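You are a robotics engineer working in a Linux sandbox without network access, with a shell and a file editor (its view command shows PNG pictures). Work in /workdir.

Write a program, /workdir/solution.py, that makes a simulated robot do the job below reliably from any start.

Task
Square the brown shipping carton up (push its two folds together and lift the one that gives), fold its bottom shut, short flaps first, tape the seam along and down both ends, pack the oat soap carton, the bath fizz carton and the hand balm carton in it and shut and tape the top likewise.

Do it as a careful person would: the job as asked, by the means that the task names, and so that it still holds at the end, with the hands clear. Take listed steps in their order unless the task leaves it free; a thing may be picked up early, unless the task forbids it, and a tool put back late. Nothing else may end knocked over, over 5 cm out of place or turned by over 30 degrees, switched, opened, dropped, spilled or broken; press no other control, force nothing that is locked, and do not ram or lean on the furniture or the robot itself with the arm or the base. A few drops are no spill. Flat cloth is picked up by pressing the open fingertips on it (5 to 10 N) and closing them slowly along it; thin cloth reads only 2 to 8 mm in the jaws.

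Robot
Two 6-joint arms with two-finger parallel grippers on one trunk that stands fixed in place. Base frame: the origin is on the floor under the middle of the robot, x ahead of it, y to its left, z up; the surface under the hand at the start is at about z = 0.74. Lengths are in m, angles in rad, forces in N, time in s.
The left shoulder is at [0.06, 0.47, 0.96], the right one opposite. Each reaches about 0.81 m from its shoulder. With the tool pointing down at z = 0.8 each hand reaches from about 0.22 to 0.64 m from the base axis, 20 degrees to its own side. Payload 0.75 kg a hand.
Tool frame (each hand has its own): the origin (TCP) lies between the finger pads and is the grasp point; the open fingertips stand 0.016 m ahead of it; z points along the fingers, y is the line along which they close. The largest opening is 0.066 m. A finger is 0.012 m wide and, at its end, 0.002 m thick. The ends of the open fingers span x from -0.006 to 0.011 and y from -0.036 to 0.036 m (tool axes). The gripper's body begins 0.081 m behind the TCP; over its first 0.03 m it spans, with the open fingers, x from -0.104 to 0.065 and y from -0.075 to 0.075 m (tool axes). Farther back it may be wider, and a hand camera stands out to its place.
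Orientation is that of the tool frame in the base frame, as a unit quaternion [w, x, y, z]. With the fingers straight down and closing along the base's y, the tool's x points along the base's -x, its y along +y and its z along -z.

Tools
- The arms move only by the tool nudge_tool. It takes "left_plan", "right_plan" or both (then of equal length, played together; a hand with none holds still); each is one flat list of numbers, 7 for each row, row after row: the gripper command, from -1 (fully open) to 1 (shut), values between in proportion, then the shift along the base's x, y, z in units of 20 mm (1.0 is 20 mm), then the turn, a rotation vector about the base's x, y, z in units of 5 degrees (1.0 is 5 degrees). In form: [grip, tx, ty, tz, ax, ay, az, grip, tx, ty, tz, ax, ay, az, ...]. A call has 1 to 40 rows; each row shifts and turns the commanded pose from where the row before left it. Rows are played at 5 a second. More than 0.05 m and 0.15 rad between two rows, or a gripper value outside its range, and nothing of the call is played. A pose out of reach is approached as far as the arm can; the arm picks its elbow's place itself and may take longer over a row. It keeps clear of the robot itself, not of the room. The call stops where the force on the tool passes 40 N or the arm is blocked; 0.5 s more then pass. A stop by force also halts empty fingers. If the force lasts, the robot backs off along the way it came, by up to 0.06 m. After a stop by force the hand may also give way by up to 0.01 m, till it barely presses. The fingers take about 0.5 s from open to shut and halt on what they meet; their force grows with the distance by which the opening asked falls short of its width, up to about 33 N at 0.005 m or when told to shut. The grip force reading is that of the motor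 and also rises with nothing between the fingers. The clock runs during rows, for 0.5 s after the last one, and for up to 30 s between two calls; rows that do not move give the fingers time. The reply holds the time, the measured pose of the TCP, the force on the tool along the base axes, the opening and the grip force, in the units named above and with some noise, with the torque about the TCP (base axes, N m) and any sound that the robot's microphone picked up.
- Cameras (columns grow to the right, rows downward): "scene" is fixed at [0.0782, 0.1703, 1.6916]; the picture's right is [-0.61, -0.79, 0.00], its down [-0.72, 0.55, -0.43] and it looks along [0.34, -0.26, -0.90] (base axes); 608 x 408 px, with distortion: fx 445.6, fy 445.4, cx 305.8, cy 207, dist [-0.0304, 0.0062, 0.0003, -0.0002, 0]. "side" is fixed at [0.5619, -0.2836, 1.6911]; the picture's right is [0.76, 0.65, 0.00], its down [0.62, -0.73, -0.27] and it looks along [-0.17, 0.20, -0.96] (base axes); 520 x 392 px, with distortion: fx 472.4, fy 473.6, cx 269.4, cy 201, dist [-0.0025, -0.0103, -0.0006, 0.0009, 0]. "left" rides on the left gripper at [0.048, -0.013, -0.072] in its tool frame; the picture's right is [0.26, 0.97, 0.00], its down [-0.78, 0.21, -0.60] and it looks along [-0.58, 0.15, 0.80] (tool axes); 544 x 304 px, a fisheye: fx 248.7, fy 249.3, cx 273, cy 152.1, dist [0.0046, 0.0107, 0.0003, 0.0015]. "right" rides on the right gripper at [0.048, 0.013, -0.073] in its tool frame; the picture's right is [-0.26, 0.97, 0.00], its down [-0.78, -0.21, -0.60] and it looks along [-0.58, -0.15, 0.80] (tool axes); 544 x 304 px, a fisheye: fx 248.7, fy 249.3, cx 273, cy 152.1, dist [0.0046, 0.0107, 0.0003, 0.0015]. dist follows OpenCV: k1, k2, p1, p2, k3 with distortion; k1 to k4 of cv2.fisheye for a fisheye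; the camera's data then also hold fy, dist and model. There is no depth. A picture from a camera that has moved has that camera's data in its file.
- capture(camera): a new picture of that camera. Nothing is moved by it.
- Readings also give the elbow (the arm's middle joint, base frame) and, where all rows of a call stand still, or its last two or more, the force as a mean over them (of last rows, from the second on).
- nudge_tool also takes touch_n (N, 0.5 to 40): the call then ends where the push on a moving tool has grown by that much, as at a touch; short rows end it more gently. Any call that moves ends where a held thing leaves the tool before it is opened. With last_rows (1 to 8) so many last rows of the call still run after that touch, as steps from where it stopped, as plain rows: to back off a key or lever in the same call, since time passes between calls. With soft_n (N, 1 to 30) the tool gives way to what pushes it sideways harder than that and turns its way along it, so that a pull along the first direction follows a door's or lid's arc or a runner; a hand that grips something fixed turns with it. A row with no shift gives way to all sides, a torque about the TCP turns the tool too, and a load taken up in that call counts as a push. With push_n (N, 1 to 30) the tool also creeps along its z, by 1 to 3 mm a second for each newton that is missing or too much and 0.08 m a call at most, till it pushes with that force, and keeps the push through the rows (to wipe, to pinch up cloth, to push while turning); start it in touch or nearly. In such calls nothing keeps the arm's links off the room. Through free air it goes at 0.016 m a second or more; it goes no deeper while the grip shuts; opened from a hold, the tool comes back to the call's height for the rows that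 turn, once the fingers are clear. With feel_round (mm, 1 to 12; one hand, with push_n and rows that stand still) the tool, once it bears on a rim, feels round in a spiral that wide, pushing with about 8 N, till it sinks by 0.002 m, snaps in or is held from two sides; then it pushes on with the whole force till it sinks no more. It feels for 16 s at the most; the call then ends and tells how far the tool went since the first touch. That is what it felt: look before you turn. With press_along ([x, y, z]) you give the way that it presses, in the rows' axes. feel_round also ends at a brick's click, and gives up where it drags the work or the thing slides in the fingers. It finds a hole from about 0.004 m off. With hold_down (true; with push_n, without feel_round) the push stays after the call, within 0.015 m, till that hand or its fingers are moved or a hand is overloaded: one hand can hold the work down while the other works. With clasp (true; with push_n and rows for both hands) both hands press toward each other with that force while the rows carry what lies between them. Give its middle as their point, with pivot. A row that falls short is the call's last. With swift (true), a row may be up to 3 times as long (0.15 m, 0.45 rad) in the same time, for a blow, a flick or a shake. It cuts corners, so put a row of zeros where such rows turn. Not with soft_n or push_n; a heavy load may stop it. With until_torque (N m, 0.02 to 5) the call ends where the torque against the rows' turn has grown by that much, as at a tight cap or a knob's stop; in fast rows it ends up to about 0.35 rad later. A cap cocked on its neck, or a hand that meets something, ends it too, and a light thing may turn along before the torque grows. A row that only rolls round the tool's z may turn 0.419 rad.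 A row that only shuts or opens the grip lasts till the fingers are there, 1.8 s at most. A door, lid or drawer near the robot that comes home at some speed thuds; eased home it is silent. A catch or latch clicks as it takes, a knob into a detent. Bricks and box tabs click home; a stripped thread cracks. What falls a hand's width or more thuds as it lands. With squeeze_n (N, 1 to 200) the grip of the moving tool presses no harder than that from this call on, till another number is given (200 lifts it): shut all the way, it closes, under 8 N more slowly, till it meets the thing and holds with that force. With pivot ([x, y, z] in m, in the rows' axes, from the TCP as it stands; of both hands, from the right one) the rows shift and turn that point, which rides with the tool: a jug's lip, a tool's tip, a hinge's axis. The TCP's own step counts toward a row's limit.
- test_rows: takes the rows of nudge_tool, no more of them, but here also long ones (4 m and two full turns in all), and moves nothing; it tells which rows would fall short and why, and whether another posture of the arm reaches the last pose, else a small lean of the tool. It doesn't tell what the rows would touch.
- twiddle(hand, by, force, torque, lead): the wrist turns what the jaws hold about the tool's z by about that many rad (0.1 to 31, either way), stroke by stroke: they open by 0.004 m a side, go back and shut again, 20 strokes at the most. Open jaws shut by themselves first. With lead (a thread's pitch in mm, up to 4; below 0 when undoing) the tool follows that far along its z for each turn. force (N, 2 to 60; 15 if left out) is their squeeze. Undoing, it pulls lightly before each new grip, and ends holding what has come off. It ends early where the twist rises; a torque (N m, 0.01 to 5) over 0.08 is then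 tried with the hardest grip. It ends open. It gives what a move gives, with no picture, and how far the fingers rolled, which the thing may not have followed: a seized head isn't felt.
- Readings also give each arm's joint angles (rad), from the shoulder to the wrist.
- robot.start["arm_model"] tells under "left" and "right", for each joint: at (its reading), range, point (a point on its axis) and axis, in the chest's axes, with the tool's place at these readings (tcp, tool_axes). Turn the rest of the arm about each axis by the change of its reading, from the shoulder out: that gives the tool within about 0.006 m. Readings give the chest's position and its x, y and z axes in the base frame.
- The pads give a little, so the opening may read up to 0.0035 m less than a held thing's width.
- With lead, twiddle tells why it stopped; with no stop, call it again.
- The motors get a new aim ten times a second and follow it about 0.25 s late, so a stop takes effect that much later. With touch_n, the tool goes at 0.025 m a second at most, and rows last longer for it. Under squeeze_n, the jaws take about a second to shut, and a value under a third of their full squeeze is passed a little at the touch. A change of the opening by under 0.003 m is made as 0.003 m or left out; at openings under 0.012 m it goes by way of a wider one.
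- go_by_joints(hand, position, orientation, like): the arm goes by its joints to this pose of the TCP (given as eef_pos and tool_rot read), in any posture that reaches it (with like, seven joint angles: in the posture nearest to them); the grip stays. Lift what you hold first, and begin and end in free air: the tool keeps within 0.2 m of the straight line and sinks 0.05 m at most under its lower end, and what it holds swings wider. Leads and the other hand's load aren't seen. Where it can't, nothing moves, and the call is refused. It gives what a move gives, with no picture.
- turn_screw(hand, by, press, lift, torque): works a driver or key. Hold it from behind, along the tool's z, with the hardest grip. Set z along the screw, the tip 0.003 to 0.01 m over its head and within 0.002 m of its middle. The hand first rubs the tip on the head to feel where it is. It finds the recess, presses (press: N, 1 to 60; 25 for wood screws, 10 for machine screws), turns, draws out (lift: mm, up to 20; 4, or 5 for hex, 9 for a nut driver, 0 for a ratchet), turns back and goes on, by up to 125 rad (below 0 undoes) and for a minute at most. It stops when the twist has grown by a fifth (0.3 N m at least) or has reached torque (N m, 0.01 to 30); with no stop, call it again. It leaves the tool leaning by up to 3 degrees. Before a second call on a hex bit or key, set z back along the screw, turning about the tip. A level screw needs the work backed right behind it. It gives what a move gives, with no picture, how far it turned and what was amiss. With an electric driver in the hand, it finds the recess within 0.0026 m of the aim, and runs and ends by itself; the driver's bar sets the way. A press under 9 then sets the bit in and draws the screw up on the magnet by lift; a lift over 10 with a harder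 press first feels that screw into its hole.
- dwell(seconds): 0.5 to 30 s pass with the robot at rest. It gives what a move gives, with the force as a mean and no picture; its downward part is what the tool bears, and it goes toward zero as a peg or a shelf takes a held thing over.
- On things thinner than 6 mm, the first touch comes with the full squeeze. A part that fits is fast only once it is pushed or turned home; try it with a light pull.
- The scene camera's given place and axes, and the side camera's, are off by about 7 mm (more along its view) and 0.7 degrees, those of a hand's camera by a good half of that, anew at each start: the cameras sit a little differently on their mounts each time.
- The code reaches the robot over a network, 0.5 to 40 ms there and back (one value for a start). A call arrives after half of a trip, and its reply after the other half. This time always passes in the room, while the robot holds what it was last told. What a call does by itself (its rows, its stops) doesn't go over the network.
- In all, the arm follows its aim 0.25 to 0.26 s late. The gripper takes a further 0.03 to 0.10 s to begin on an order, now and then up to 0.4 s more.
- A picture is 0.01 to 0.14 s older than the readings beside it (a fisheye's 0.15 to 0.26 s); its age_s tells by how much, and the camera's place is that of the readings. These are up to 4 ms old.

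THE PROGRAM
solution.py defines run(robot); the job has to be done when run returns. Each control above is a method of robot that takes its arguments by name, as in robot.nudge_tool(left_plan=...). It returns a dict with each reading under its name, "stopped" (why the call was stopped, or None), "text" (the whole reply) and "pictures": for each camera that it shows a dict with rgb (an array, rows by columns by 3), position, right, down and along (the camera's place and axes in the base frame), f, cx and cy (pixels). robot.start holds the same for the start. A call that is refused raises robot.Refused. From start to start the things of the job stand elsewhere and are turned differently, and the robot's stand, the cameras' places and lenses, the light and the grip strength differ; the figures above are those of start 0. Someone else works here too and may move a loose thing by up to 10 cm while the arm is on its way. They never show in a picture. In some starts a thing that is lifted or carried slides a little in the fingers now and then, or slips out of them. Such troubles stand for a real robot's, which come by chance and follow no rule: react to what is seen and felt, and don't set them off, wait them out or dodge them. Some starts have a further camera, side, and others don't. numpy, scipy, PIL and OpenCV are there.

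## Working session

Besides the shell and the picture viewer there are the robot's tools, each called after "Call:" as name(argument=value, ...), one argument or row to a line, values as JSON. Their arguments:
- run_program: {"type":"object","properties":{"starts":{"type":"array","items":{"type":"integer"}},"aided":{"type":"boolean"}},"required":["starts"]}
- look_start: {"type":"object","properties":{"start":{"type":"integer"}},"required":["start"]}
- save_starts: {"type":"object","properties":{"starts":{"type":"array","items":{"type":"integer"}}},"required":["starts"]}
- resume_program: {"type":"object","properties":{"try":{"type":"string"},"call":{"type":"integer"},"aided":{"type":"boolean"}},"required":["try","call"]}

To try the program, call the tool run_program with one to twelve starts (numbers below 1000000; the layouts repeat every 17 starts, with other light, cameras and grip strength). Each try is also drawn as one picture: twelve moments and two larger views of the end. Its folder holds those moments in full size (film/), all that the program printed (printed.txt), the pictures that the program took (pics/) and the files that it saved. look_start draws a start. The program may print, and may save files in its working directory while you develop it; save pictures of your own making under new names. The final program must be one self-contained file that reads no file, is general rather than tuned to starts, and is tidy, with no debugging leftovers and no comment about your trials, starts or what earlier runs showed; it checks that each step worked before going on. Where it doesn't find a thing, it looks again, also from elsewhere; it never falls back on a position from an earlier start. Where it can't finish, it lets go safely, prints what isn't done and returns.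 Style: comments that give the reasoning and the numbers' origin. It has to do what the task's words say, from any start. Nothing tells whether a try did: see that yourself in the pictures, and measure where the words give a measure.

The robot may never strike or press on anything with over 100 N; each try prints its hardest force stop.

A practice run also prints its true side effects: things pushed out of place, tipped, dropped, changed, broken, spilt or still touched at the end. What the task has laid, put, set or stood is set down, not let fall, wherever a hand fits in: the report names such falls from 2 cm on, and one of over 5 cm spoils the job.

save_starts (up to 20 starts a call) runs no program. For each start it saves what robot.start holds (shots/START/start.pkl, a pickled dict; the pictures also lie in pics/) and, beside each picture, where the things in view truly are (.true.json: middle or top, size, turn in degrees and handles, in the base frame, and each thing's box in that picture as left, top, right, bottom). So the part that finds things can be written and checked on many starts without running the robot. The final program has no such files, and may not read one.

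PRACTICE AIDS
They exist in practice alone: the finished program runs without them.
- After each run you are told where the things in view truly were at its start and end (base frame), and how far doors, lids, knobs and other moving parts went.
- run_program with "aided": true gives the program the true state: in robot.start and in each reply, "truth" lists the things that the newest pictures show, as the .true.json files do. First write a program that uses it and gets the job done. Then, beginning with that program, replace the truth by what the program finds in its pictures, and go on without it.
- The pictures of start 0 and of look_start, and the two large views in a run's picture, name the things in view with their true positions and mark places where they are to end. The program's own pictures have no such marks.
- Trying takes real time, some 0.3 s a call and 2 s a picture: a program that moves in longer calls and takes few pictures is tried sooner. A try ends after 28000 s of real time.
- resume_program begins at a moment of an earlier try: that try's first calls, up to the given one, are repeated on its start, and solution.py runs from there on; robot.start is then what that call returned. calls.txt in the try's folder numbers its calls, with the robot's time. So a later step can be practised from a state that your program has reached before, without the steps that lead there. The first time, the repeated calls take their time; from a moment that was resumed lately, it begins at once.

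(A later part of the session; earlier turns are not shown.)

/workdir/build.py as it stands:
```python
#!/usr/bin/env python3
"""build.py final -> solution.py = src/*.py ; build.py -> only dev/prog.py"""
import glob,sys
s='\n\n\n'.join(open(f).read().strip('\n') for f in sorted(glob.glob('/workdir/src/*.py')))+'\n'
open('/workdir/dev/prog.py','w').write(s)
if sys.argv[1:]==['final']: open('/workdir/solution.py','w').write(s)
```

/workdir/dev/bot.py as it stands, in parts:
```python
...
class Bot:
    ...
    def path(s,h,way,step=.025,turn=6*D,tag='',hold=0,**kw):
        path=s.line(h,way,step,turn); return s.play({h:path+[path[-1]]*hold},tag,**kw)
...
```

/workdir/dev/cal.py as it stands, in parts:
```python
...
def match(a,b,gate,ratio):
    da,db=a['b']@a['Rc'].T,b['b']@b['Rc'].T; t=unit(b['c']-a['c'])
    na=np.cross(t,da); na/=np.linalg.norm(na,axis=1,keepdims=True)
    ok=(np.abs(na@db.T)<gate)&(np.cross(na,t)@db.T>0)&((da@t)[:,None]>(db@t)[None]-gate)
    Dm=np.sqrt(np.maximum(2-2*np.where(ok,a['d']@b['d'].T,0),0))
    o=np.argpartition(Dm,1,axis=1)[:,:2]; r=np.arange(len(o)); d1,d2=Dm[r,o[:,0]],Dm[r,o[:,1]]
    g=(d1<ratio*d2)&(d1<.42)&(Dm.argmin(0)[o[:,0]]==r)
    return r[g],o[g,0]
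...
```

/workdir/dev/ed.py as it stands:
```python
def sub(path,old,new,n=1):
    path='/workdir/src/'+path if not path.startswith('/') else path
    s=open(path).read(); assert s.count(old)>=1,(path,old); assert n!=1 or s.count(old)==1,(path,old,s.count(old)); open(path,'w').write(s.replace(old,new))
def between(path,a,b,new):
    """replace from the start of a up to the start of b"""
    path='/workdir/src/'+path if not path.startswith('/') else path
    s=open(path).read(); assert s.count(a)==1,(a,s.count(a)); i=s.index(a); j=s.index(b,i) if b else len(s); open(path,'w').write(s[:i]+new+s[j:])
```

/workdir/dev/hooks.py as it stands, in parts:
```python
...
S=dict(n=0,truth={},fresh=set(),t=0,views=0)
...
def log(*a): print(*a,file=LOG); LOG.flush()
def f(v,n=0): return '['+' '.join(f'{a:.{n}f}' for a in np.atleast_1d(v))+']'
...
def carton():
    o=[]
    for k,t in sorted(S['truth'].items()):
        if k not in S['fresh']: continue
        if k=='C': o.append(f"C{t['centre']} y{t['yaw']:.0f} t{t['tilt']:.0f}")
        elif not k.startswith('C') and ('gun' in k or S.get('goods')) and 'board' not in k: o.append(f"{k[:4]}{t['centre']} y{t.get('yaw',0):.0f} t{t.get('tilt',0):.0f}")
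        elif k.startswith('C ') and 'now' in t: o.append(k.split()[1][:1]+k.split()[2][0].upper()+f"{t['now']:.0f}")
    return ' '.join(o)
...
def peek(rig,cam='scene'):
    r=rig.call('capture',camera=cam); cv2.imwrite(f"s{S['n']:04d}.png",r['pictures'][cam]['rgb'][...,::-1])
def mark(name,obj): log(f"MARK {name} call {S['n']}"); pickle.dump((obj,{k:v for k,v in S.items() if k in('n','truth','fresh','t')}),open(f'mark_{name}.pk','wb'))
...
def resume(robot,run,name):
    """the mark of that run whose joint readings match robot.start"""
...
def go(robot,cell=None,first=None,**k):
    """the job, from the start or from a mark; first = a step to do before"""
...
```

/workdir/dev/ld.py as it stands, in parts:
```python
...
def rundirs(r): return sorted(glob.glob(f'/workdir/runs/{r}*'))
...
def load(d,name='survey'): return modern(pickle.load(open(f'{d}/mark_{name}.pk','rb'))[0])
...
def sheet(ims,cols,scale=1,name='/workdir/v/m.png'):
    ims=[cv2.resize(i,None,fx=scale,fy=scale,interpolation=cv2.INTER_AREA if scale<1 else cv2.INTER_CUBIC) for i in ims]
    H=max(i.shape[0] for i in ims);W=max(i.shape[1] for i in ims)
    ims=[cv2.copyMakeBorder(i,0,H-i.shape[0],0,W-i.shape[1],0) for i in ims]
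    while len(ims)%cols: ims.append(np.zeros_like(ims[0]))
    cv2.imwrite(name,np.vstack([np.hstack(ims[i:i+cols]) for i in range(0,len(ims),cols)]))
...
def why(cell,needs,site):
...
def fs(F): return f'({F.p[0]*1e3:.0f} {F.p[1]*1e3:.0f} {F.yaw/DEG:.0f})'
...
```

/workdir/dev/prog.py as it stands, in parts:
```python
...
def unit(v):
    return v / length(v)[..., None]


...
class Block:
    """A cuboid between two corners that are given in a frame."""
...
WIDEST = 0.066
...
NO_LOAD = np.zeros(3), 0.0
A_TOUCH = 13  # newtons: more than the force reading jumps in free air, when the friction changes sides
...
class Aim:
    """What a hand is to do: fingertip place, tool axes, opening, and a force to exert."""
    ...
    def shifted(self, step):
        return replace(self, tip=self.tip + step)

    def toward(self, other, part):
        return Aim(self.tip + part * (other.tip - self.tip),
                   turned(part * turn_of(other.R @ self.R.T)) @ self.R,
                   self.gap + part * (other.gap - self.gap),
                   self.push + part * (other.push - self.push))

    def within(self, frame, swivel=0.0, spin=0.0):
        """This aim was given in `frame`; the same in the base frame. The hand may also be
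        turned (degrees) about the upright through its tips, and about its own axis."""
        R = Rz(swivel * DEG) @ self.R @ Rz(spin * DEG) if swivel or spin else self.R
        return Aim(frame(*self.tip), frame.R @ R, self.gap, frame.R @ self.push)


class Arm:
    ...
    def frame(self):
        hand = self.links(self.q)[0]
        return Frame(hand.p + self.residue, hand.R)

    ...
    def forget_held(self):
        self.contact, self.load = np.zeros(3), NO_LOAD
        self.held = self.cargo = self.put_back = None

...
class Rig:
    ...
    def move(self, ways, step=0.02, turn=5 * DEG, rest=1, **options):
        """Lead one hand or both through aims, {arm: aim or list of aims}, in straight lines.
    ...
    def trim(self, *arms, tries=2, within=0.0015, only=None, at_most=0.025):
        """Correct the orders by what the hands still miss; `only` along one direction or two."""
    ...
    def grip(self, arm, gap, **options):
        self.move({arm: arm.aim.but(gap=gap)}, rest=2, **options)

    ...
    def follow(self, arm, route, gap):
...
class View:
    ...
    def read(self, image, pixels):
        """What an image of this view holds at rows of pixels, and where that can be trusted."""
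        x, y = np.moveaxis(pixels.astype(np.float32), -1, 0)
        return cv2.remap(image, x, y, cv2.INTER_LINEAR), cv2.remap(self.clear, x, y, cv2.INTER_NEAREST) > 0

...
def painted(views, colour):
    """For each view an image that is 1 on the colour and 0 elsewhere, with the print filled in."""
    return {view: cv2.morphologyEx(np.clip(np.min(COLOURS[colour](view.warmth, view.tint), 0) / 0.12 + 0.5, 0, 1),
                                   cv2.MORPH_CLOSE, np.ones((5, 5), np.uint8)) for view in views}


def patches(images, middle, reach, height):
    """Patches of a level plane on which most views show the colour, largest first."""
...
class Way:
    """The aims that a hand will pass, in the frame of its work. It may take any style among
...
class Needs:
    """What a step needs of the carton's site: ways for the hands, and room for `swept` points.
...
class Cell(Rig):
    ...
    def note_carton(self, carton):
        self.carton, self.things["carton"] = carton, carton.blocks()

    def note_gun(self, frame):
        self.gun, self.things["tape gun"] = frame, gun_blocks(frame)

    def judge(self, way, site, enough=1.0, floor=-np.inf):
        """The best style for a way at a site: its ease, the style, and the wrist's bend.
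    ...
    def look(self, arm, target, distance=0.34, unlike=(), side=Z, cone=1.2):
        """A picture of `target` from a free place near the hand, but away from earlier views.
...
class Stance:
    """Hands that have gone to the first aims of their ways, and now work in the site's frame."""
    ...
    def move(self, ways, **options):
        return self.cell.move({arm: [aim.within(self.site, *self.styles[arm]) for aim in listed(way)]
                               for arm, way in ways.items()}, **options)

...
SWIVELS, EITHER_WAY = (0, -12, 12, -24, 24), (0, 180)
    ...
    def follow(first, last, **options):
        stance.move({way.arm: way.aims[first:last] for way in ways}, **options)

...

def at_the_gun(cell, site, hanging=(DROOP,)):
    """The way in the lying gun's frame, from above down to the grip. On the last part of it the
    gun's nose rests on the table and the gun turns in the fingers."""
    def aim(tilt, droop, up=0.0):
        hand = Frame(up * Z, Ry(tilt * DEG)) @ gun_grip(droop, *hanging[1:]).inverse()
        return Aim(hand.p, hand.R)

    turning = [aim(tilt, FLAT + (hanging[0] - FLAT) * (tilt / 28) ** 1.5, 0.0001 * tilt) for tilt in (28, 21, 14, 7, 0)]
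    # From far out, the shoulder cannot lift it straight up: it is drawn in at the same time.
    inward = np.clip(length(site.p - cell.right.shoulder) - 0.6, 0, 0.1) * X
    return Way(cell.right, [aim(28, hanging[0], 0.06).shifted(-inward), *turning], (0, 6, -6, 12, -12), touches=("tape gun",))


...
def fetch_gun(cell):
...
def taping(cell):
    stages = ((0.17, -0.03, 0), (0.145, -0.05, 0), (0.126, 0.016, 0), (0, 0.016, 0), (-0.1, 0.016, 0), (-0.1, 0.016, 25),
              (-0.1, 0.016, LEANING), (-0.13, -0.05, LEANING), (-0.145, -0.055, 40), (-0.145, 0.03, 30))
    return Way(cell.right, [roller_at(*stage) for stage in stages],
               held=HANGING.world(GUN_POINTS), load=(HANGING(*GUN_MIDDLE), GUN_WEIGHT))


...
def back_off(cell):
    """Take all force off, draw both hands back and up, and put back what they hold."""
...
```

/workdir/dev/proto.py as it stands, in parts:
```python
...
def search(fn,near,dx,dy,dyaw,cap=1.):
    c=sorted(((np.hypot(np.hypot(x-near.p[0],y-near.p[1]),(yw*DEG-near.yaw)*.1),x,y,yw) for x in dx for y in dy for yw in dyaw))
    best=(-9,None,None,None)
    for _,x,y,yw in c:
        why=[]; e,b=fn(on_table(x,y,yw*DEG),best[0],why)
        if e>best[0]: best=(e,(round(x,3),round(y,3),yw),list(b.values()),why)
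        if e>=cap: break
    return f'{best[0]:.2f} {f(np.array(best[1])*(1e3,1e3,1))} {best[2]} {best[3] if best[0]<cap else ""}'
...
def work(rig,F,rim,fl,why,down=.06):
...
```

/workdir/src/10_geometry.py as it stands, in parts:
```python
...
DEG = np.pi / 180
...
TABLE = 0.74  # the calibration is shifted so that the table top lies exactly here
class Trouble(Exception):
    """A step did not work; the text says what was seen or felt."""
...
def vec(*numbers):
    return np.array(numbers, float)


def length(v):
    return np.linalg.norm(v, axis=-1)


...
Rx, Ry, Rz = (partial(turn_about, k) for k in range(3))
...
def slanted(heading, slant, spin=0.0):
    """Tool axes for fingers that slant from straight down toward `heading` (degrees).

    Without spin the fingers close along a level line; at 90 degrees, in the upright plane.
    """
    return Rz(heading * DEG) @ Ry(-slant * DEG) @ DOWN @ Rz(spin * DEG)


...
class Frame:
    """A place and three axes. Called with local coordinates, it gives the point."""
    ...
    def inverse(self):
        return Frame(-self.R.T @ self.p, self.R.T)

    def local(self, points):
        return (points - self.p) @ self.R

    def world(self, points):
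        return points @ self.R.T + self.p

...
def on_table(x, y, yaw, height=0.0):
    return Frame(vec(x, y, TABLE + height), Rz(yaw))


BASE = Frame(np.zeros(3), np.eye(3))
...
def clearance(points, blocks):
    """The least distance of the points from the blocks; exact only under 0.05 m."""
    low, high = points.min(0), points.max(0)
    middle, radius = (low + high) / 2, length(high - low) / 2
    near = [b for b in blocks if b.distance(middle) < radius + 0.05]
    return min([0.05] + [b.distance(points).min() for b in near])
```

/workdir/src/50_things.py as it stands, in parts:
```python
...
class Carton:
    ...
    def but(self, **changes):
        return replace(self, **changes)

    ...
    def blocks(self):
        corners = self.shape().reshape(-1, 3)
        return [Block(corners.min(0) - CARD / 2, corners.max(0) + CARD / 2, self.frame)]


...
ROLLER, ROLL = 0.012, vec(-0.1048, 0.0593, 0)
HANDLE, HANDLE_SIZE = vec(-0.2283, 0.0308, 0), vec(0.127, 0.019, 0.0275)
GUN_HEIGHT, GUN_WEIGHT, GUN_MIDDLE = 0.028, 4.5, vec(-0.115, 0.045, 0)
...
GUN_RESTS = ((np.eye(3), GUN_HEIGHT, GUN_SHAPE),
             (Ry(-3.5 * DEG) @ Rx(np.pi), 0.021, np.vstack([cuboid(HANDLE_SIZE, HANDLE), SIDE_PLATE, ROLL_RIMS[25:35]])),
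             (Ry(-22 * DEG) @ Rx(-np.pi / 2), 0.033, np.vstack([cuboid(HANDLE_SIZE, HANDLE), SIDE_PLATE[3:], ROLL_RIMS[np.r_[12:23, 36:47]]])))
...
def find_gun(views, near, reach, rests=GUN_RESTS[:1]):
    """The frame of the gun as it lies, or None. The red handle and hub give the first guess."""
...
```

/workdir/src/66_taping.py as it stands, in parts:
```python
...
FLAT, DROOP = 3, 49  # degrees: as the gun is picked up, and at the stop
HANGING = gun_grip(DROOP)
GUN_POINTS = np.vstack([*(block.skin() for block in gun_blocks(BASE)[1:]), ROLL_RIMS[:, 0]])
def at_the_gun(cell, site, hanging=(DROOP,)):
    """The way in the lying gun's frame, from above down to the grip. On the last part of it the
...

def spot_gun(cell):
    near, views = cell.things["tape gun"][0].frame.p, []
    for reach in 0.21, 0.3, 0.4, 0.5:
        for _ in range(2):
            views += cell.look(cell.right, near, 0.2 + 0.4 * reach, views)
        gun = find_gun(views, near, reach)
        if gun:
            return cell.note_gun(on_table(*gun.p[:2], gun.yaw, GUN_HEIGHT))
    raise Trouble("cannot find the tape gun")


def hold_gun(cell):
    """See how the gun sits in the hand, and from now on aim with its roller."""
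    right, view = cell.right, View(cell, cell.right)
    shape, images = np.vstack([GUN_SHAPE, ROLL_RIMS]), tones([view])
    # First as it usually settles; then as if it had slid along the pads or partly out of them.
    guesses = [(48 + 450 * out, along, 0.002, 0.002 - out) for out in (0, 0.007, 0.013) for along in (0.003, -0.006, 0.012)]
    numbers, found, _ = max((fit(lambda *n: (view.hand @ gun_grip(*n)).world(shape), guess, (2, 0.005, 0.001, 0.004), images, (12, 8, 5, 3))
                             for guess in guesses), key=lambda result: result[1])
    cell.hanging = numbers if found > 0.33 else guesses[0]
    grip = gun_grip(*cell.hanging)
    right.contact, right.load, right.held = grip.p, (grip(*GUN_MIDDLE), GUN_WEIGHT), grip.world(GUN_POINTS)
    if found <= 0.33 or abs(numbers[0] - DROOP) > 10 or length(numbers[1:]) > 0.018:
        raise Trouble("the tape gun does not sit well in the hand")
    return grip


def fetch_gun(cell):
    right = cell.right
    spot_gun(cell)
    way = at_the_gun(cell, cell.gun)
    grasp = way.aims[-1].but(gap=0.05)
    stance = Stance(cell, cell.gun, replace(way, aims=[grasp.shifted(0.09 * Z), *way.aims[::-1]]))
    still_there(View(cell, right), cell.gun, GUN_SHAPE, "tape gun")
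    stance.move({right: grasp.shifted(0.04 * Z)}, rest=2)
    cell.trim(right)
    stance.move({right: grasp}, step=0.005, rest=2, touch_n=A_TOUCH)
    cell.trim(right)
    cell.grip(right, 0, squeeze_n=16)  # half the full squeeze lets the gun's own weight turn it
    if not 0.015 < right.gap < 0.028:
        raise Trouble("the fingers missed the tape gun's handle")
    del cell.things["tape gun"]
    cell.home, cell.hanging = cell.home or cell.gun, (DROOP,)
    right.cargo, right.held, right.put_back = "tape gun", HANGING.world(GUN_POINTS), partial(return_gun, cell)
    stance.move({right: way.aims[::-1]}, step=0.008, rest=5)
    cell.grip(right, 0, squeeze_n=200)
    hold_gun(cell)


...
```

```bash
cd /workdir; cat > dev/a.py <<'E'
from ed import *
import re
s=open('/workdir/src/50_things.py').read(); s=re.sub(r" *log\('     gun'.*\n","",s); open('/workdir/src/50_things.py','w').write(s)
between('66_taping.py','def spot_gun(cell):','def hold_gun','''def spot_gun(cell):
    near, views = cell.things["tape gun"][0].frame.p, []
    target = near
    for reach in 0.21, 0.3, 0.4, 0.5:
        for _ in range(2):
            views += cell.look(cell.right, target, 0.2 + 0.4 * reach, views)
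        gun = find_gun(views, near, reach, GUN_RESTS)
        if gun:
            return cell.note_gun(on_table(*gun.p[:2], gun.yaw, GUN_HEIGHT) if gun.R[2, 2] > 0.5 else gun)
        red = patches(painted(views, "red"), near, reach + 0.1, TABLE + 0.045)
        target = red[0].mean(0) if red else near
    raise Trouble("cannot find the tape gun")


def tip_over(cell):
    """The gun has fallen and stands on edge. It topples onto its plate once the roll's top has gone 35 mm."""
    aims = [Aim(vec(0, v, z), slanted(-90, 30)) for v, z in ((0.05, 0.17), (0.05, 0.093), (-0.035, 0.093), (-0.025, 0.17))]
    way = Way(cell.right, aims, (*SWIVELS, -45, 45, -70, 70), EITHER_WAY, ("tape gun",))
    stance = Stance(cell, on_table(*cell.gun(*ROLL)[:2], cell.gun.yaw), way)
    stance.move({cell.right: aims[1:]}, step=0.006)
    spot_gun(cell)


def tail_grip(droop, spin):
    """The gun's frame in the tool's axes when it is pinched 37 mm from its tail. It hangs at a
    droop of 90 degrees, and lies on its back at 180."""
    R = Rz(spin * DEG) @ Ry(-droop * DEG) @ Rx(np.pi)
    return Frame(-R @ vec(-0.255, HANDLE[1], 0) - 0.013 * Z, R)


def laying_down(cell, spin):
    """The way, in the lying gun's frame, that stands the hanging gun on its nose and lowers its tail.
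    The slanting hand holds it some 25 degrees off plumb, so that it folds the right way."""
    nose = vec(0.008, 0, -GUN_HEIGHT)

    def aim(tilt, up=0.0):
        gun = Frame(nose + up * Z, Ry(tilt * DEG)) @ Frame(-nose, np.eye(3))
        hand = gun @ tail_grip(1.6 * tilt, spin).inverse()
        return Aim(hand.p, hand.R)

    return Way(cell.right, [aim(64, 0.05), aim(64, 0.01), *(aim(tilt) for tilt in (56, 44, 30, 15, 0))],
               touches=("tape gun",), load=(np.zeros(3), GUN_WEIGHT))


def lay_down(cell, way, site):
    right, stance = cell.right, Stance(cell, site, way)
    stance.move({right: way.aims[1:4]}, step=0.008, rest=0)
    right.load = NO_LOAD
    stance.move({right: way.aims[4:]}, step=0.008, rest=2)
    right.forget_held()
    cell.note_gun(site)
    cell.grip(right, 0.05)
    cell.move({right: right.aim.shifted(0.09 * Z)}, step=0.012)


def turn_over(cell):
    """The gun has fallen on its back, or lies so that it cannot be gripped for work. Lift it by
    its tail until it hangs, and lay it down on its plate near where it belongs."""
    right, choices = cell.right, []
    for spin, slant in itertools.product(EITHER_WAY, (0, 20, -20, 35, -35)):
        hand = tail_grip(180 * (cell.gun.R[2, 2] < 0) + slant, spin).inverse()
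        pinch = Aim(hand.p, hand.R, 0.05).within(cell.gun)
        inward = (right.shoulder - pinch.tip) * (0.2, 0.2, 0)
        way = Way(right, [pinch.shifted(0.07 * Z), pinch, pinch.shifted(0.15 * Z + inward / 2), pinch.shifted(0.3 * Z + inward)],
                  touches=("tape gun",), load=(np.zeros(3), GUN_WEIGHT))
        choices.append((min(1, cell.judge(way, BASE)[0]) - abs(slant) / 100, way, spin))
    _, lifting, spin = max(choices, key=lambda choice: choice[0])
    laying, sites = laying_down(cell, spin), []
    for scatter in np.linspace(0, 1, 200):
        x, y, yaw = scatter * cell.random.normal(size=3) * (0.06, 0.08, 30 * DEG)
        site = cell.home @ Frame(vec(x, y, 0), np.eye(3)) @ Frame(GUN_MIDDLE, Rz(yaw)) @ Frame(-GUN_MIDDLE, np.eye(3))
        room = clearance(site.world(GUN_POINTS), cell.blocks("tape gun", "table")) / 0.04
        sites.append((min(room, 0.8, *(cell.judge(way, site)[0] for way in (laying, at_the_gun(cell, site)))) - length(vec(x, y)), site))
    ease, site = max(sites, key=lambda choice: choice[0])
    if ease < -0.1:
        raise Trouble("there is no place to lay the tape gun down")
    stance = Stance(cell, BASE, lifting)
    stance.move({right: lifting.aims[1].shifted(0.03 * Z)}, rest=2)
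    cell.trim(right)
    stance.move({right: lifting.aims[1]}, step=0.005, rest=2, touch_n=A_TOUCH)
    take_gun(cell, tail_grip(90, spin), partial(lay_down, cell, laying, site))
    stance.move({right: [aim.but(gap=0) for aim in lifting.aims[2:]]}, step=0.01, rest=5)
    cell.grip(right, 0, squeeze_n=200)
    right.load = laying.load
    lay_down(cell, laying, site)
    spot_gun(cell)


def take_gun(cell, grip, put_back):
    """Shut the fingers on the handle. Half the full squeeze lets the gun's own weight turn it into `grip`."""
    right = cell.right
    cell.trim(right)
    cell.grip(right, 0, squeeze_n=16)
    if not 0.015 < right.gap < 0.028:
        raise Trouble("the fingers missed the tape gun's handle")
    del cell.things["tape gun"]
    right.cargo, right.held, right.put_back = "tape gun", grip.world(GUN_POINTS), put_back


''')
sub('66_taping.py','''    spot_gun(cell)
    way = at_the_gun(cell, cell.gun)
''','''    spot_gun(cell)
    if abs(cell.gun.R[2, 2]) < 0.5:
        tip_over(cell)
    if cell.home and cell.judge(at_the_gun(cell, cell.gun), cell.gun)[0] <= 0.05:
        turn_over(cell)
    way = at_the_gun(cell, cell.gun)
''')
between('66_taping.py','''    cell.trim(right)
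    cell.grip(right, 0, squeeze_n=16)  # half''','''    stance.move({right: way.aims[::-1]}''','''    take_gun(cell, HANGING, partial(return_gun, cell))
    cell.home, cell.hanging = cell.home or cell.gun, (DROOP,)
''')
E
cd dev; python3 a.py; cd ..; ./build.py; grep -n "def slanted" -A12 src/10_geometry.py; cat > dev/a.py <<'E'
from tv import *
d=rundirs('083_start106')[0]; cell=load(d,'277')
R=GUN_RESTS[2][0]; cell.note_gun(on_table(.437,-.736,92*DEG,.033)@Frame(-R@HANDLE,R))
aims = [Aim(vec(0, v, z), slanted(-90, 30)) for v, z in ((0.05, 0.17), (0.05, 0.093), (-0.035, 0.093), (-0.025, 0.17))]
way = Way(cell.right, aims, (*SWIVELS, -45, 45, -70, 70), EITHER_WAY, ("tape gun",))
site=on_table(*cell.gun(*ROLL)[:2], cell.gun.yaw)
print(cell.judge(way,site),site.local(cell.gun(*(ROLL+.026*Z))),aims[0].R)
for spin in 0,180:
    w=laying_down(cell,spin); print(cell.judge(w,cell.home),why(cell,Needs([w],np.zeros((1,3))+5),cell.home))
for a in w.aims: print(a.tip,a.R[:,2])
E
cd dev; python3 a.py
```

```text
75:def slanted(heading, slant, spin=0.0):
76-    """Tool axes for fingers that slant from straight down toward `heading` (degrees).
77-
78-    Without spin the fingers close along a level line; at 90 degrees, in the upright plane.
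79-    """
80-    return Rz(heading * DEG) @ Ry(-slant * DEG) @ DOWN @ Rz(spin * DEG)
81-
82-
83-@dataclass(frozen=True)
84-class Frame:
85-    """A place and three axes. Called with local coordinates, it gives the point."""
86-
87-    p: np.ndarray
(np.float64(2.0000553328519617), (0, 0), 1) [-0.      0.026   0.0528] [[-0.     1.     0.   ]
 [ 0.866  0.    -0.5  ]
 [-0.5    0.    -0.866]]
(np.float64(1.799999999999998), (0, 0), 1) ok
(np.float64(2.9506098545850534), (0, 0), 1) ok
[-0.0741  0.0308  0.2605] [ 0.6211 -0.     -0.7837]
[-0.0741  0.0308  0.2205] [ 0.6211 -0.     -0.7837]
[-0.1087  0.0308  0.1949] [ 0.5534  0.     -0.8329]
[-0.156   0.0308  0.1632] [ 0.4446  0.     -0.8957]
[-0.2017  0.0308  0.1154] [ 0.309   0.     -0.9511]
[-0.2368  0.0308  0.0543] [ 0.1564  0.     -0.9877]
[-0.255   0.0308 -0.013 ] [ 0.  0. -1.]
```

```bash
cd /workdir; cat > dev/a.py <<'E'
from ed import *
between('66_taping.py','''        hand = tail_grip(180 * (cell.gun.R[2, 2] < 0) + slant''','''        choices.append((min(1, cell.judge(way, BASE)''','''        hand, plumb = (cell.gun @ tail_grip(180 * (cell.gun.R[2, 2] < 0) + angle, spin).inverse() for angle in (slant, 0))
        pinch, high = Aim(hand.p, hand.R, 0.05), Aim(hand.p + (right.shoulder - hand.p) * (0.2, 0.2, 0) + 0.3 * Z, plumb.R)
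        way = Way(right, [pinch.shifted(0.07 * Z), pinch, pinch.toward(high, 0.5).but(gap=0), high],
                  touches=("tape gun",), load=(np.zeros(3), GUN_WEIGHT))
''')
sub('66_taping.py','''[aim.but(gap=0) for aim in lifting.aims[2:]]''','lifting.aims[2:]')
E
cd dev; python3 a.py; cd ..; ./build.py; cat > solution.py <<'E'
import sys; sys.path.insert(0,'/workdir/dev')
from hooks import *
def part(cell):
    prog.spot_gun(cell); prog.tip_over(cell); peek(cell); mark('a',cell)
    # drop it on its back for the next test
    prog.turn_over(cell); peek(cell)
def run(robot):
    cell=resume(robot,'083_start106','277')
    go(robot,cell,first=part,stop=lambda what,name,cell: what!='first',patience=0,watch=['lay_down','turn_over','tip_over'],split=['lay_down','turn_over'])
E
sed -n 275,280p runs/083_start106/calls.txt | cut -c1-150; grep -n "^#27[67]" runs/083_start106/log.txt | cut -c1-100
```

```text
275 387.4 s go_by_joints
276 388.6 s nudge_tool
277 388.6 s capture
278 394.5 s capture
279 396.3 s nudge_tool
280 397.2 s go_by_joints
315:#276 ca init:43 t389   C[0.335, -0.214, 0.866] y-35 t90 bB53 bT0 bW88 fB53 fT2 lB90 lT-0 lW92 rB
324:#277 ca peek:47 t389   C[0.335, -0.214, 0.866] y-35 t90 bB53 bT0 bW88 fB53 fT2 lB90 lT-0 lW92 rB
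```

Call:
resume_program(
  try="083_start106",
  call=278,
  aided=true,
)

```text
start 106: the program ran to its end; ended at 439 s after 37 calls; force stops 0; side effects: none; picture: runs/088_start106/film.png
truly, at the start (base frame, m): oat soap carton middle [0.487, 0.091, 0.764], turned 71.0 degrees; brown shipping carton inside top [0.448, -0.212, 0.818], turned -84.0 degrees; bath fizz carton middle [0.414, 0.132, 0.768], turned 71.0 degrees; hand balm carton middle [0.337, 0.153, 0.765], turned 71.0 degrees; green work board middle [0.414, 0.127, 0.744], turned 71.0 degrees; brown shipping carton front bottom flap middle [0.404, -0.216, 0.742], turned to 0.0 degrees (shut 90.0, open 0.0); brown shipping carton left bottom flap middle [0.404, -0.181, 0.748], turned to 0.0 degrees (shut 90.0, open 0.0); brown shipping carton back bottom flap middle [0.418, -0.365, 0.751], turned to 0.0 degrees (shut 90.0, open 0.0); brown shipping carton left wall middle [0.489, -0.172, 0.748], turned to 2.0 degrees (shut 90.0, open 0.0); brown shipping carton back wall middle [0.507, -0.357, 0.751], turned to 178.0 degrees (shut 90.0, open 0.0); brown shipping carton left top flap middle [0.573, -0.164, 0.748], turned to 0.0 degrees (shut 90.0, open 0.0); brown shipping carton front top flap middle [0.581, -0.199, 0.742], turned to 0.0 degrees (shut 90.0, open 0.0); brown shipping carton back top flap middle [0.595, -0.348, 0.751], turned to 0.0 degrees (shut 90.0, open 0.0); red tape gun middle [0.423, -0.605, 0.769], turned 6.0 degrees; carton leaflet middle [0.788, -0.253, 0.873], turned -94.0 degrees
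truly, at the end (base frame, m): oat soap carton middle [0.487, 0.091, 0.764], turned 71.0 degrees; brown shipping carton inside top [0.379, -0.152, 0.911], turned -35.0 degrees; bath fizz carton middle [0.414, 0.132, 0.768], turned 71.0 degrees; hand balm carton middle [0.337, 0.153, 0.765], turned 71.0 degrees; brown shipping carton left bottom flap middle [0.318, -0.107, 0.913], turned to 90.3 degrees (shut 90.0, open 0.0); brown shipping carton left wall middle [0.286, -0.086, 0.866], turned to 91.5 degrees (shut 90.0, open 0.0); brown shipping carton back bottom flap middle [0.403, -0.111, 0.94], turned to 53.2 degrees (shut 90.0, open 0.0); brown shipping carton front bottom flap middle [0.353, -0.189, 0.94], turned to 53.3 degrees (shut 90.0, open 0.0); brown shipping carton left top flap middle [0.286, -0.086, 0.782], turned to -0.0 degrees (shut 90.0, open 0.0); brown shipping carton back wall middle [0.42, -0.086, 0.866], turned to 88.5 degrees (shut 90.0, open 0.0); brown shipping carton right bottom flap middle [0.437, -0.194, 0.911], turned to 92.9 degrees (shut 90.0, open 0.0); red tape gun middle [0.571, -0.667, 0.769], turned 69.0 degrees; brown shipping carton front top flap middle [0.336, -0.214, 0.778], turned to 1.5 degrees (shut 90.0, open 0.0); brown shipping carton back top flap middle [0.42, -0.087, 0.778], turned to 0.1 degrees (shut 90.0, open 0.0); green work board middle [0.414, 0.127, 0.744], turned 71.0 degrees
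truly, parts that move: brown shipping carton front bottom flap turns from 90 (shut) to 0 (open) degrees: 0 at the start, 0 to 90.4 on the way, 53.3 at the end; brown shipping carton left bottom flap turns from 90 (shut) to 0 (open) degrees: 0 at the start, 0 to 156.9 on the way, 90.3 at the end; brown shipping carton back bottom flap turns from 90 (shut) to 0 (open) degrees: 0 at the start, 0 to 90.4 on the way, 53.2 at the end; brown shipping carton left wall turns from 90 (shut) to 0 (open) degrees: 2 at the start, 2 to 135 on the way, 91.5 at the end; brown shipping carton back wall turns from 90 (shut) to 0 (open) degrees: 178 at the start, 45 to 178 on the way, 88.5 at the end; brown shipping carton left top flap turns from 90 (shut) to 0 (open) degrees: 0 at the start, 0 to 0 on the way, -0 at the end; brown shipping carton front top flap turns from 90 (shut) to 0 (open) degrees: 0 at the start, 0 to 2.3 on the way, 1.5 at the end; brown shipping carton back top flap turns from 90 (shut) to 0 (open) degrees: 0 at the start, -1 to 2.2 on the way, 0.1 at the end
[#313 t437] Trouble while first: the hands have no room there
stopped at 314
calls 314 t 437 wall 372
```

```bash
cd /workdir; G="s/zzz//" W=200 ./sf 088_start106 278 320 | grep -v "^   *[0-9]* C" | cut -c1-170; grep -o "red \[[^]]*\] y[-0-9]* t[-0-9]*" runs/088_start106/log.txt | uniq; cat > dev/a.py <<'E'
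from tv import *
d=rundirs('088_start106')[0]; cell=load(d,'a'); right=cell.right
print(fs(cell.gun),cell.judge(at_the_gun(cell,cell.gun),cell.gun),why(cell,Needs([at_the_gun(cell,cell.gun)],np.zeros((1,3))+5),cell.gun))
for spin, slant in itertools.product(EITHER_WAY, (0, 20, -20, 35, -35)):
        hand, plumb = (cell.gun @ tail_grip(180 * (cell.gun.R[2, 2] < 0) + angle, spin).inverse() for angle in (slant, 0))
        pinch, high = Aim(hand.p, hand.R, 0.05), Aim(hand.p + (right.shoulder - hand.p) * (0.2, 0.2, 0) + 0.3 * Z, plumb.R)
        way = Way(right, [pinch.shifted(0.07 * Z), pinch, pinch.toward(high, 0.5).but(gap=0), high],
                  touches=("tape gun",), load=(np.zeros(3), GUN_WEIGHT))
        print(spin,slant,hand.p,why(cell,Needs([way],np.zeros((1,3))+5),BASE))
E
cd dev; python3 a.py
```

```text
#298 nu tip_over:1870 t418 r[439 -705 1.040] e[-2 0 -2][0 0 0] F[1 0 -1] w0 
#302 nu tip_over:1871 t428 r[460 -612 868] e[-1 0 -1][0 0 0] F[0 0 -1] w0 
#304 nu tip_over:1871 t430 r[455 -613 909] e[-1 -1 -1][0 0 0] F[0 0 -1] w0 
#313 ca peek:47 t437   bB53 bT0 bW88 fB53 fT2 lB90 lT-0 lW92 rB93
PRINT Trouble while first: the hands have no room there
#314 ca peek:47 t437   bB53 bT0 bW88 fB53 fT2 lB90 lT-0 lW92 rB93
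red [0.433, -0.651, 0.789] y92 t90
red [0.571, -0.667, 0.769] y69 t0
(666 -553 69) (np.float64(1.2224685556463197), (-6, 0), 1) ok
0 0 [ 0.5462 -0.7799  0.755 ] r0.1-stall:-2.0
0 20 [ 0.5478 -0.7758  0.7558] r0.1-stall:-2.2
0 -20 [ 0.5446 -0.7841  0.7558] r0.1-stall:-1.8
0 35 [ 0.5489 -0.773   0.7574] r0.1-stall:-2.2
0 -35 [ 0.5436 -0.7869  0.7574] r0.1-stall:-1.8
180 0 [ 0.5462 -0.7799  0.755 ] r0.1-stall:-2.0
180 20 [ 0.5478 -0.7758  0.7558] r0.1-stall:-2.2
180 -20 [ 0.5446 -0.7841  0.7558] r0.1-stall:-1.8
180 35 [ 0.5489 -0.773   0.7574] r0.1-stall:-2.2
180 -35 [ 0.5436 -0.7869  0.7574] r0.1-stall:-1.8
```

```bash
cd /workdir; cat > dev/a.py <<'E'
from ed import *
sub('66_taping.py','''    inward = np.clip(length(site.p - cell.right.shoulder) - 0.6, 0, 0.1) * X
    return Way(cell.right, [aim(28, hanging[0], 0.06).shifted(-inward), *turning], (0, 6, -6, 12, -12), touches=("tape gun",))
''','''    inward = drawing_in(cell.right, site(*turning[-1].tip)) @ site.R
    return Way(cell.right, [aim(28, hanging[0], 0.06).shifted(inward), *turning], (0, 6, -6, 12, -12), touches=("tape gun",))
''')
sub('66_taping.py','''    # From far out, the shoulder cannot lift it straight up: it is drawn in at the same time.
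''','')
sub('66_taping.py','''def at_the_gun(cell''','''def drawing_in(arm, tip):
    """From far out, the shoulder cannot lift the gun straight up. This step brings it within 0.39 m."""
    back = (arm.shoulder - tip) * (1, 1, 0)
    return unit(back) * np.clip(length(back) - 0.39, 0, 0.16)


def at_the_gun(cell''')
between('66_taping.py','''        pinch, high = Aim(''','''        choices.append((min(1, cell.judge(way, BASE)''','''        pinch, near = Aim(hand.p, hand.R, 0.05), Aim(hand.p + drawing_in(right, hand.p), plumb.R)
        way = Way(right, [pinch.shifted(0.07 * Z), pinch, near.shifted(0.06 * Z), near.shifted(0.3 * Z)], touches=("tape gun",))
''')
E
cd dev; python3 a.py; cd ..; ./build.py; cat > solution.py <<'E'
import sys; sys.path.insert(0,'/workdir/dev')
from hooks import *
rng=np.random.default_rng(1)
def gun(cell,tag):
    peek(cell); peek(cell,'right'); g=S['truth']['red tape gun']; print(tag,g['centre'],g['yaw'],g['tilt'])
def drop(cell):
    R=cell.right; a=R.q
    way=taping(cell); _,style,bend=cell.judge(way,cell.carton.mouth); aim=way.aims[0].within(cell.carton.mouth,*style)
    route=cell.route(R,aim,bend,400); part=rng.uniform(.1,.75)*(len(route)-1); k=int(part)
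    cell.follow(R,route[:k+1]+[route[k]+(part-k)*(route[k+1]-route[k])],0)
    log('DROP from',f(R.frame(*R.contact),3))
    try: cell.grip(R,WIDEST); cell.move({R:R.aim},rest=8)
    except Trouble as e: log(e)
    if R.held is not None:
        P=R.frame.world(R.held); cell.things['tape gun']=[Block(vec(*P.min(0)[:2],TABLE),vec(*P.max(0)[:2],TABLE+.06))]; R.forget_held()
    gun(cell,'dropped')
def get(cell):
    for k in range(4):
        try: prog.fetch_gun(cell); return True
        except Trouble as e:
            print('T',S['n'],e); log('PRINT',e)
            try: back_off(cell)
            except Trouble as e: print('T2',e)
def part(cell):
    cell.note_carton(cell.carton.but(flaps=DEG*vec(90,90,53,53)))
    for k in range(7):
        if not get(cell): break
        drop(cell); back_off(cell); mark(f"{S['n']}",cell)
def run(robot):
    cell=resume(robot,'083_start106','277')
    go(robot,cell,first=part,stop=lambda what,name,cell: what!='first',patience=0)
E
python3 -c "import ast;ast.parse(open('dev/prog.py').read())"
```

```text
(no output)
```

Call:
resume_program(
  try="083_start106",
  call=278,
  aided=true,
)

```text
start 106: the program ran to its end; ended at 526 s after 97 calls; force stops 0; side effects: none; picture: runs/089_start106/film.png
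truly, at the start (base frame, m): oat soap carton middle [0.487, 0.091, 0.764], turned 71.0 degrees; brown shipping carton inside top [0.448, -0.212, 0.818], turned -84.0 degrees; bath fizz carton middle [0.414, 0.132, 0.768], turned 71.0 degrees; hand balm carton middle [0.337, 0.153, 0.765], turned 71.0 degrees; green work board middle [0.414, 0.127, 0.744], turned 71.0 degrees; brown shipping carton front bottom flap middle [0.404, -0.216, 0.742], turned to 0.0 degrees (shut 90.0, open 0.0); brown shipping carton left bottom flap middle [0.404, -0.181, 0.748], turned to 0.0 degrees (shut 90.0, open 0.0); brown shipping carton back bottom flap middle [0.418, -0.365, 0.751], turned to 0.0 degrees (shut 90.0, open 0.0); brown shipping carton left wall middle [0.489, -0.172, 0.748], turned to 2.0 degrees (shut 90.0, open 0.0); brown shipping carton back wall middle [0.507, -0.357, 0.751], turned to 178.0 degrees (shut 90.0, open 0.0); brown shipping carton left top flap middle [0.573, -0.164, 0.748], turned to 0.0 degrees (shut 90.0, open 0.0); brown shipping carton front top flap middle [0.581, -0.199, 0.742], turned to 0.0 degrees (shut 90.0, open 0.0); brown shipping carton back top flap middle [0.595, -0.348, 0.751], turned to 0.0 degrees (shut 90.0, open 0.0); red tape gun middle [0.423, -0.605, 0.769], turned 6.0 degrees; carton leaflet middle [0.788, -0.253, 0.873], turned -94.0 degrees
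truly, at the end (base frame, m): brown shipping carton middle [0.335, -0.214, 0.866], turned -35.0 degrees; oat soap carton middle [0.487, 0.091, 0.764], turned 71.0 degrees; brown shipping carton inside top [0.379, -0.152, 0.911], turned -35.0 degrees; bath fizz carton middle [0.414, 0.132, 0.768], turned 71.0 degrees; hand balm carton middle [0.337, 0.153, 0.765], turned 71.0 degrees; red tape gun middle [0.702, -0.456, 0.769], turned 95.0 degrees; brown shipping carton left wall middle [0.286, -0.086, 0.866], turned to 91.5 degrees (shut 90.0, open 0.0); brown shipping carton left bottom flap middle [0.318, -0.107, 0.913], turned to 90.3 degrees (shut 90.0, open 0.0); brown shipping carton back bottom flap middle [0.403, -0.111, 0.94], turned to 53.2 degrees (shut 90.0, open 0.0); brown shipping carton front bottom flap middle [0.353, -0.189, 0.94], turned to 53.3 degrees (shut 90.0, open 0.0); brown shipping carton left top flap middle [0.286, -0.086, 0.782], turned to -0.0 degrees (shut 90.0, open 0.0); brown shipping carton back wall middle [0.42, -0.086, 0.866], turned to 88.5 degrees (shut 90.0, open 0.0); brown shipping carton right wall middle [0.469, -0.215, 0.866], turned to 91.5 degrees (shut 90.0, open 0.0); carton leaflet middle [0.847, -0.244, 0.873], turned -82.0 degrees; brown shipping carton right bottom flap middle [0.437, -0.194, 0.911], turned to 92.9 degrees (shut 90.0, open 0.0); brown shipping carton front top flap middle [0.336, -0.214, 0.778], turned to 1.5 degrees (shut 90.0, open 0.0)
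truly, parts that move: brown shipping carton front bottom flap turns from 90 (shut) to 0 (open) degrees: 0 at the start, 0 to 53.3 on the way, 53.3 at the end; brown shipping carton left bottom flap turns from 90 (shut) to 0 (open) degrees: 0 at the start, 0 to 90.3 on the way, 90.3 at the end; brown shipping carton back bottom flap turns from 90 (shut) to 0 (open) degrees: 0 at the start, 0 to 53.2 on the way, 53.2 at the end; brown shipping carton left wall turns from 90 (shut) to 0 (open) degrees: 2 at the start, 2 to 91.5 on the way, 91.5 at the end; brown shipping carton back wall turns from 90 (shut) to 0 (open) degrees: 178 at the start, 88.5 to 178 on the way, 88.5 at the end; brown shipping carton left top flap turns from 90 (shut) to 0 (open) degrees: 0 at the start, 0 to 0 on the way, -0 at the end; brown shipping carton front top flap turns from 90 (shut) to 0 (open) degrees: 0 at the start, 0 to 1.5 on the way, 1.5 at the end; brown shipping carton back top flap turns from 90 (shut) to 0 (open) degrees: 0 at the start, 0 to 0.1 on the way, 0.1 at the end
dropped [0.556, -0.356, 1.023] 159.0 84
T 344 the hands have no room there
T 351 the hands have no room there
T 364 the hands have no room there
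T 372 the hands have no room there
stopped at 374
calls 374 t 526 wall 126
```

```bash
cd /workdir; G="s/zzz//" W=200 ./sf 089_start106 304 345 | sed 's/C\[.*rW[0-9]*//' | cut -c1-150;  grep -o "red \[[^]]*\] y[-0-9]* t[-0-9]*" runs/089_start106/log.txt | uniq; ls runs/089_start106/s0*; cat > dev/a.py <<'E'
from tv import *
d=rundirs('089_start106')[0]
sheet([cv2.imread(p) for p in sorted(glob.glob(d+'/s0*.png'))],2,1)
E
cd dev; python3 a.py
```

```text
#310 nu fetch_gun:1979 t438 r[388 -577 968] e[2 0 0][0 0 -0] F[-1 0 -1] w50 
   there tape [0.1 -0.8 0.4] -0.3
#315 nu fetch_gun:1981 t444 r[566 -699 793] e[1 0 2][0 0 0] F[0 0 0] w50 
#316 nu fetch_gun:1982 t445 r[566 -698 791] e[0 0 0][0 0 0] F[0 0 1] w50 
#317 nu fetch_gun:1983 t448 r[564 -697 749] e[-1 1 -2][0 0 0] F[-1 0 1] w50 
#318 nu take_gun:1946 t449 r[565 -698 749] e[0 0 -2][0 0 0] F[1 -1 1] w50 
#319 nu take_gun:1946 t450 r[565 -699 749] e[0 -1 -2][0 0 -0] F[0 0 0] w50 
#320 nu take_gun:1947 t452 r[565 -699 749] e[0 -1 -2][0 0 -0] F[4 -2 1] w22 
#321 nu fetch_gun:1986 t460 r[430 -627 892] e[0 -4 -5][0 0 0] F[2 -2 -4] w22 
#322 nu fetch_gun:1986 t462 r[423 -624 895] e[-1 -4 -5][0 0 0] F[3 -2 -4] w22 
#323 nu fetch_gun:1987 t463 r[422 -624 895] e[-1 -4 -5][0 0 0] F[3 -1 -4] w22 
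   grip [48.4 2.1 0.7 2.1]
DID fetch_gun
DROP from [504 -306 893]
#327 nu drop:12 t468 r[573 -333 1.068] e[5 3 6][0 -1 0] F[1 0 -2] w66  heard: thud
#328 nu drop:12 t470 r[573 -333 1.069] e[5 3 6][0 -1 0] F[2 0 -1] w66 
#329 ca peek:47 t470   
#330 ca peek:47 t470   
#331 nu back_off:2399 t472 l[203 -040 1.020] e[-1 0 -4][1 0 0] F[1 -5 1] w66 | r[589 -347 1.074] e[0 -3 0][0 0 0] F[-3 0 -0] w66 
PRINT the hands have no room there
#345 nu back_off:2399 t490 l[184 -029 1.024] e[-1 -1 -2][0 0 0] F[1 -3 1] w66 | r[601 -323 975] e[0 -1 -5][0 1 0] F[1 0 -2] w66 
red [0.433, -0.651, 0.789] y92 t90
red [0.563, -0.652, 0.769] y72 t0
red [0.421, -0.575, 0.892] y71 t28
red [0.702, -0.456, 0.769] y95 t0
runs/089_start106/s0329.png
runs/089_start106/s0330.png
runs/089_start106/s0374.png
```

View /workdir/v/m.png

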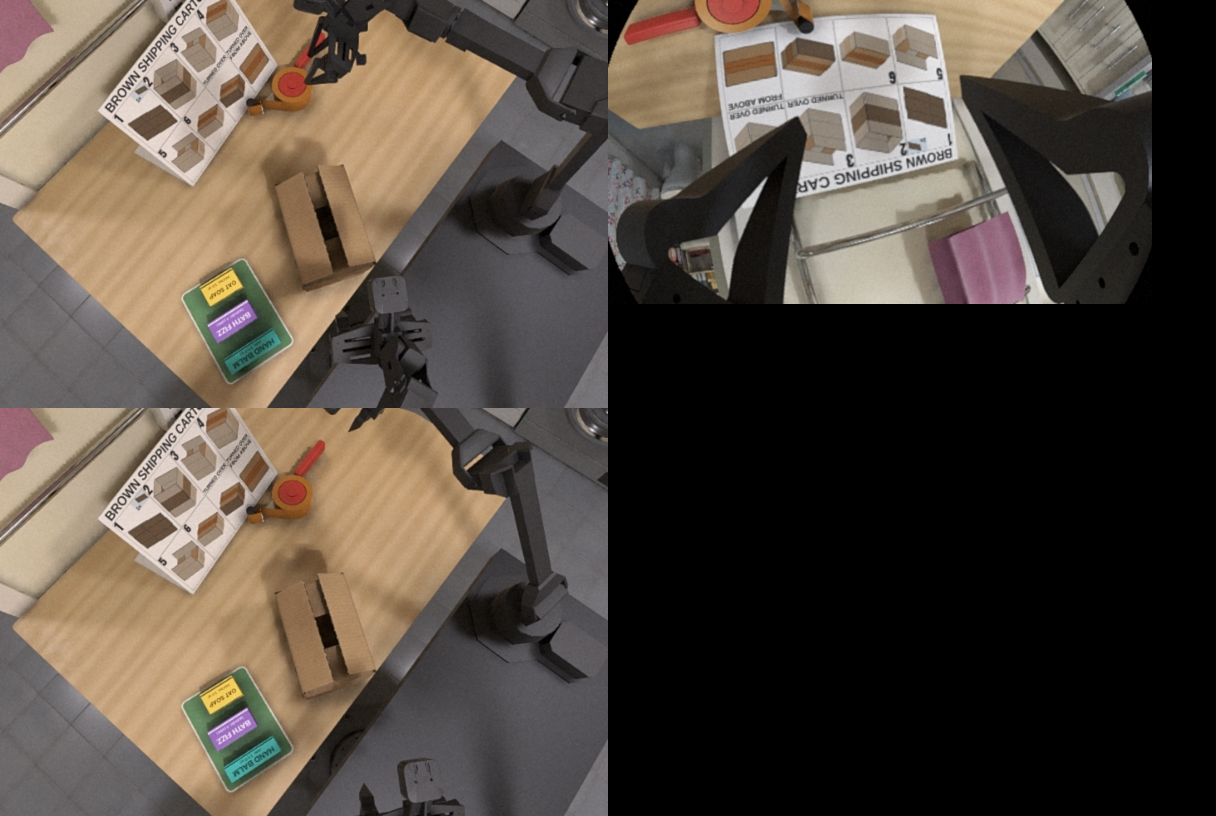

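```bash
cd /workdir; for f in $(grep -l "REFUSED.*tape gun slipped" runs/0[5-8]*/log.txt); do python3 - $f <<'E'
import sys,re
L=open(sys.argv[1]).read().split('\n')
for k,l in enumerate(L):
    if l.startswith('REFUSED') and 'tape gun slipped' in l:
        last=[x for x in L[:k] if x.startswith(('DID','STEP'))][-1]
        n=k-max(i for i,x in enumerate(L[:k]) if x.startswith(('DID','STEP')))
        prev=[re.search(r'r\[[^\]]*\]',x) for x in L[:k] if re.match(r'#\d+ (go|nu)',x)]; prev=[p[0] for p in prev if p][-1]
        nxt=[re.search(r'red \[[^\]]*\] y[-0-9]* t[-0-9]*',x) for x in L[k:]]; nxt=[p[0] for p in nxt if p][:3]
        print(sys.argv[1][5:-8],l.split()[1],last[:16],n,prev,nxt[-1:] )
E
done; grep -h "slid" runs/083*/log.txt | head -3
```

```text
067_start12 go_by_joints:546 DID fetch_gun 3 r[0.543 -0.472 1.000] ['red [0.532, -0.423, 0.767] y103 t176']
067_start3 go_by_joints:546 DID run_tape 7 r[0.513 -0.403 1.115] ['red [0.43, -0.766, 0.769] y26 t0']
067_start4 go_by_joints:546 DID run_tape 7 r[0.465 -0.438 1.074] ['red [0.39, -0.758, 0.769] y17 t0']
069_start11 go_by_joints:551 DID run_tape 9 r[0.407 -0.605 1.061] ['red [0.413, -0.601, 0.769] y2 t0']
083_start106 go_by_joints:559 DID fetch_gun 3 r[0.392 -0.626 1.106] ['red [0.433, -0.651, 0.789] y92 t90']
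083_start111 return_gun:1881 STEP closing its 10 r[0.392 -0.588 0.898] ['red [0.415, -0.619, 0.769] y20 t0']
083_start115 go_by_joints:559 DID run_tape 7 r[0.449 -0.354 1.151] ['red [0.374, -0.553, 0.769] y-11 t0']
083_start117 return_gun:1881 DID run_tape 11 r[0.427 -0.621 0.898] ['red [0.455, -0.64, 0.769] y-8 t0']
086_start115 go_by_joints:559 DID run_tape 7 r[0.450 -0.354 1.152] ['red [0.385, -0.602, 0.769] y6 t0']
```

```bash
cd /workdir; sed -n 783,788p runs/067_start12/calls.txt; grep -n "^#78[3-6]" runs/067_start12/log.txt | cut -c1-80; cat > dev/a.py <<'E'
from tv import *
d=rundirs('067_start12')[0]; cell=load(d,'785'); right=cell.right
print(vars(cell).keys(),vars(right).keys(),cell.carton,cell.things.keys())
R=GUN_RESTS[1][0]; cell.note_gun(on_table(.542,-.507,104*DEG,.021)@Frame(-R@HANDLE,R))
class St:
    def __init__(s,cell,site,way): print('stance',cell.judge(way,site),why(cell,Needs([way],np.zeros((1,3))+5),site),way.aims[1].tip,way.aims[1].R[:,2]); 
    def move(s,*a,**k): pass
prog.Stance=St; cell.trim=cell.grip=lambda *a,**k:0; prog.take_gun=lambda *a:0
prog.lay_down=lambda cell,way,site: print(fs(site),fs(cell.home),cell.judge(way,site)); prog.spot_gun=lambda c:0
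t=time.time(); turn_over(cell); print(time.time()-t)
E
cd dev; python3 a.py
```

```text
783 1111.4 s capture
784 1113.4 s go_by_joints
785 1114.9 s go_by_joints
786 1114.9 s capture
787 1119.9 s nudge_tool
788 1121.2 s go_by_joints
873:#783 ca init:43 t1111   C[0.419, -0.089, 0.792] y-42 t90 bB90 bT90 bW92 fB90
877:#784 go go_by_joints:546 t1113 r[0.543 -0.472 1.000] e[-0 1 -2][-0 0 0] F[0 
880:#785 ca peek:47 t1113   C[0.419, -0.089, 0.792] y-42 t90 bB90 bT90 bW92 fB90
883:#786 nu back_off:2149 t1120 l[0.350 -0.124 0.992] e[3 -3 12][-1 -1 0] F[-1 2
dict_keys(['left', 'right', 'arms', 'sounds', 'random', 'things', 'carton', 'gun', 'home', 'hanging', 'sealed', 'packed', 'strips']) dict_keys(['name', 'side', 'shoulder', 'errors', 'slack', 'bias', 'contact', 'load', 'held', 'cargo', 'put_back', 'aim', 'wanted', 'ordered', 'accepted', 'angles', 'residue', 'force', 'gap']) Carton(frame=Frame(p=array([ 0.3729, -0.1463,  0.74  ]), R=array([[ 0.754 ,  0.6569,  0.    ],
       [-0.6569,  0.754 ,  0.    ],
       [ 0.    ,  0.    ,  1.    ]])), posture='upright', flaps=array([1.5719, 1.5708, 1.5874, 1.578 ]), skew=np.float64(-0.042631455480657054), taped=False) dict_keys(['table', 'platform', 'carton', 'board', 'leaflet', 'tape gun'])
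stance (np.float64(2.642040661099711), (0, 0), 1) ok [ 0.5483 -0.5321  0.7464] [-0.0148  0.0592 -0.9981]
(691 -655 -4) (714 -641 5) (np.float64(0.8018342969221703), (0, 0), 1)
1.734234094619751
```

```bash
cd /workdir; cat > solution.py <<'E'
import sys; sys.path.insert(0,'/workdir/dev')
from hooks import *
def run(robot):
    cell=resume(robot,'067_start12','785')
    go(robot,cell,first=prog.recover,patience=2,watch=['lay_down','turn_over'],split=['lay_down','turn_over'])
E
```

```text
(no output)
```

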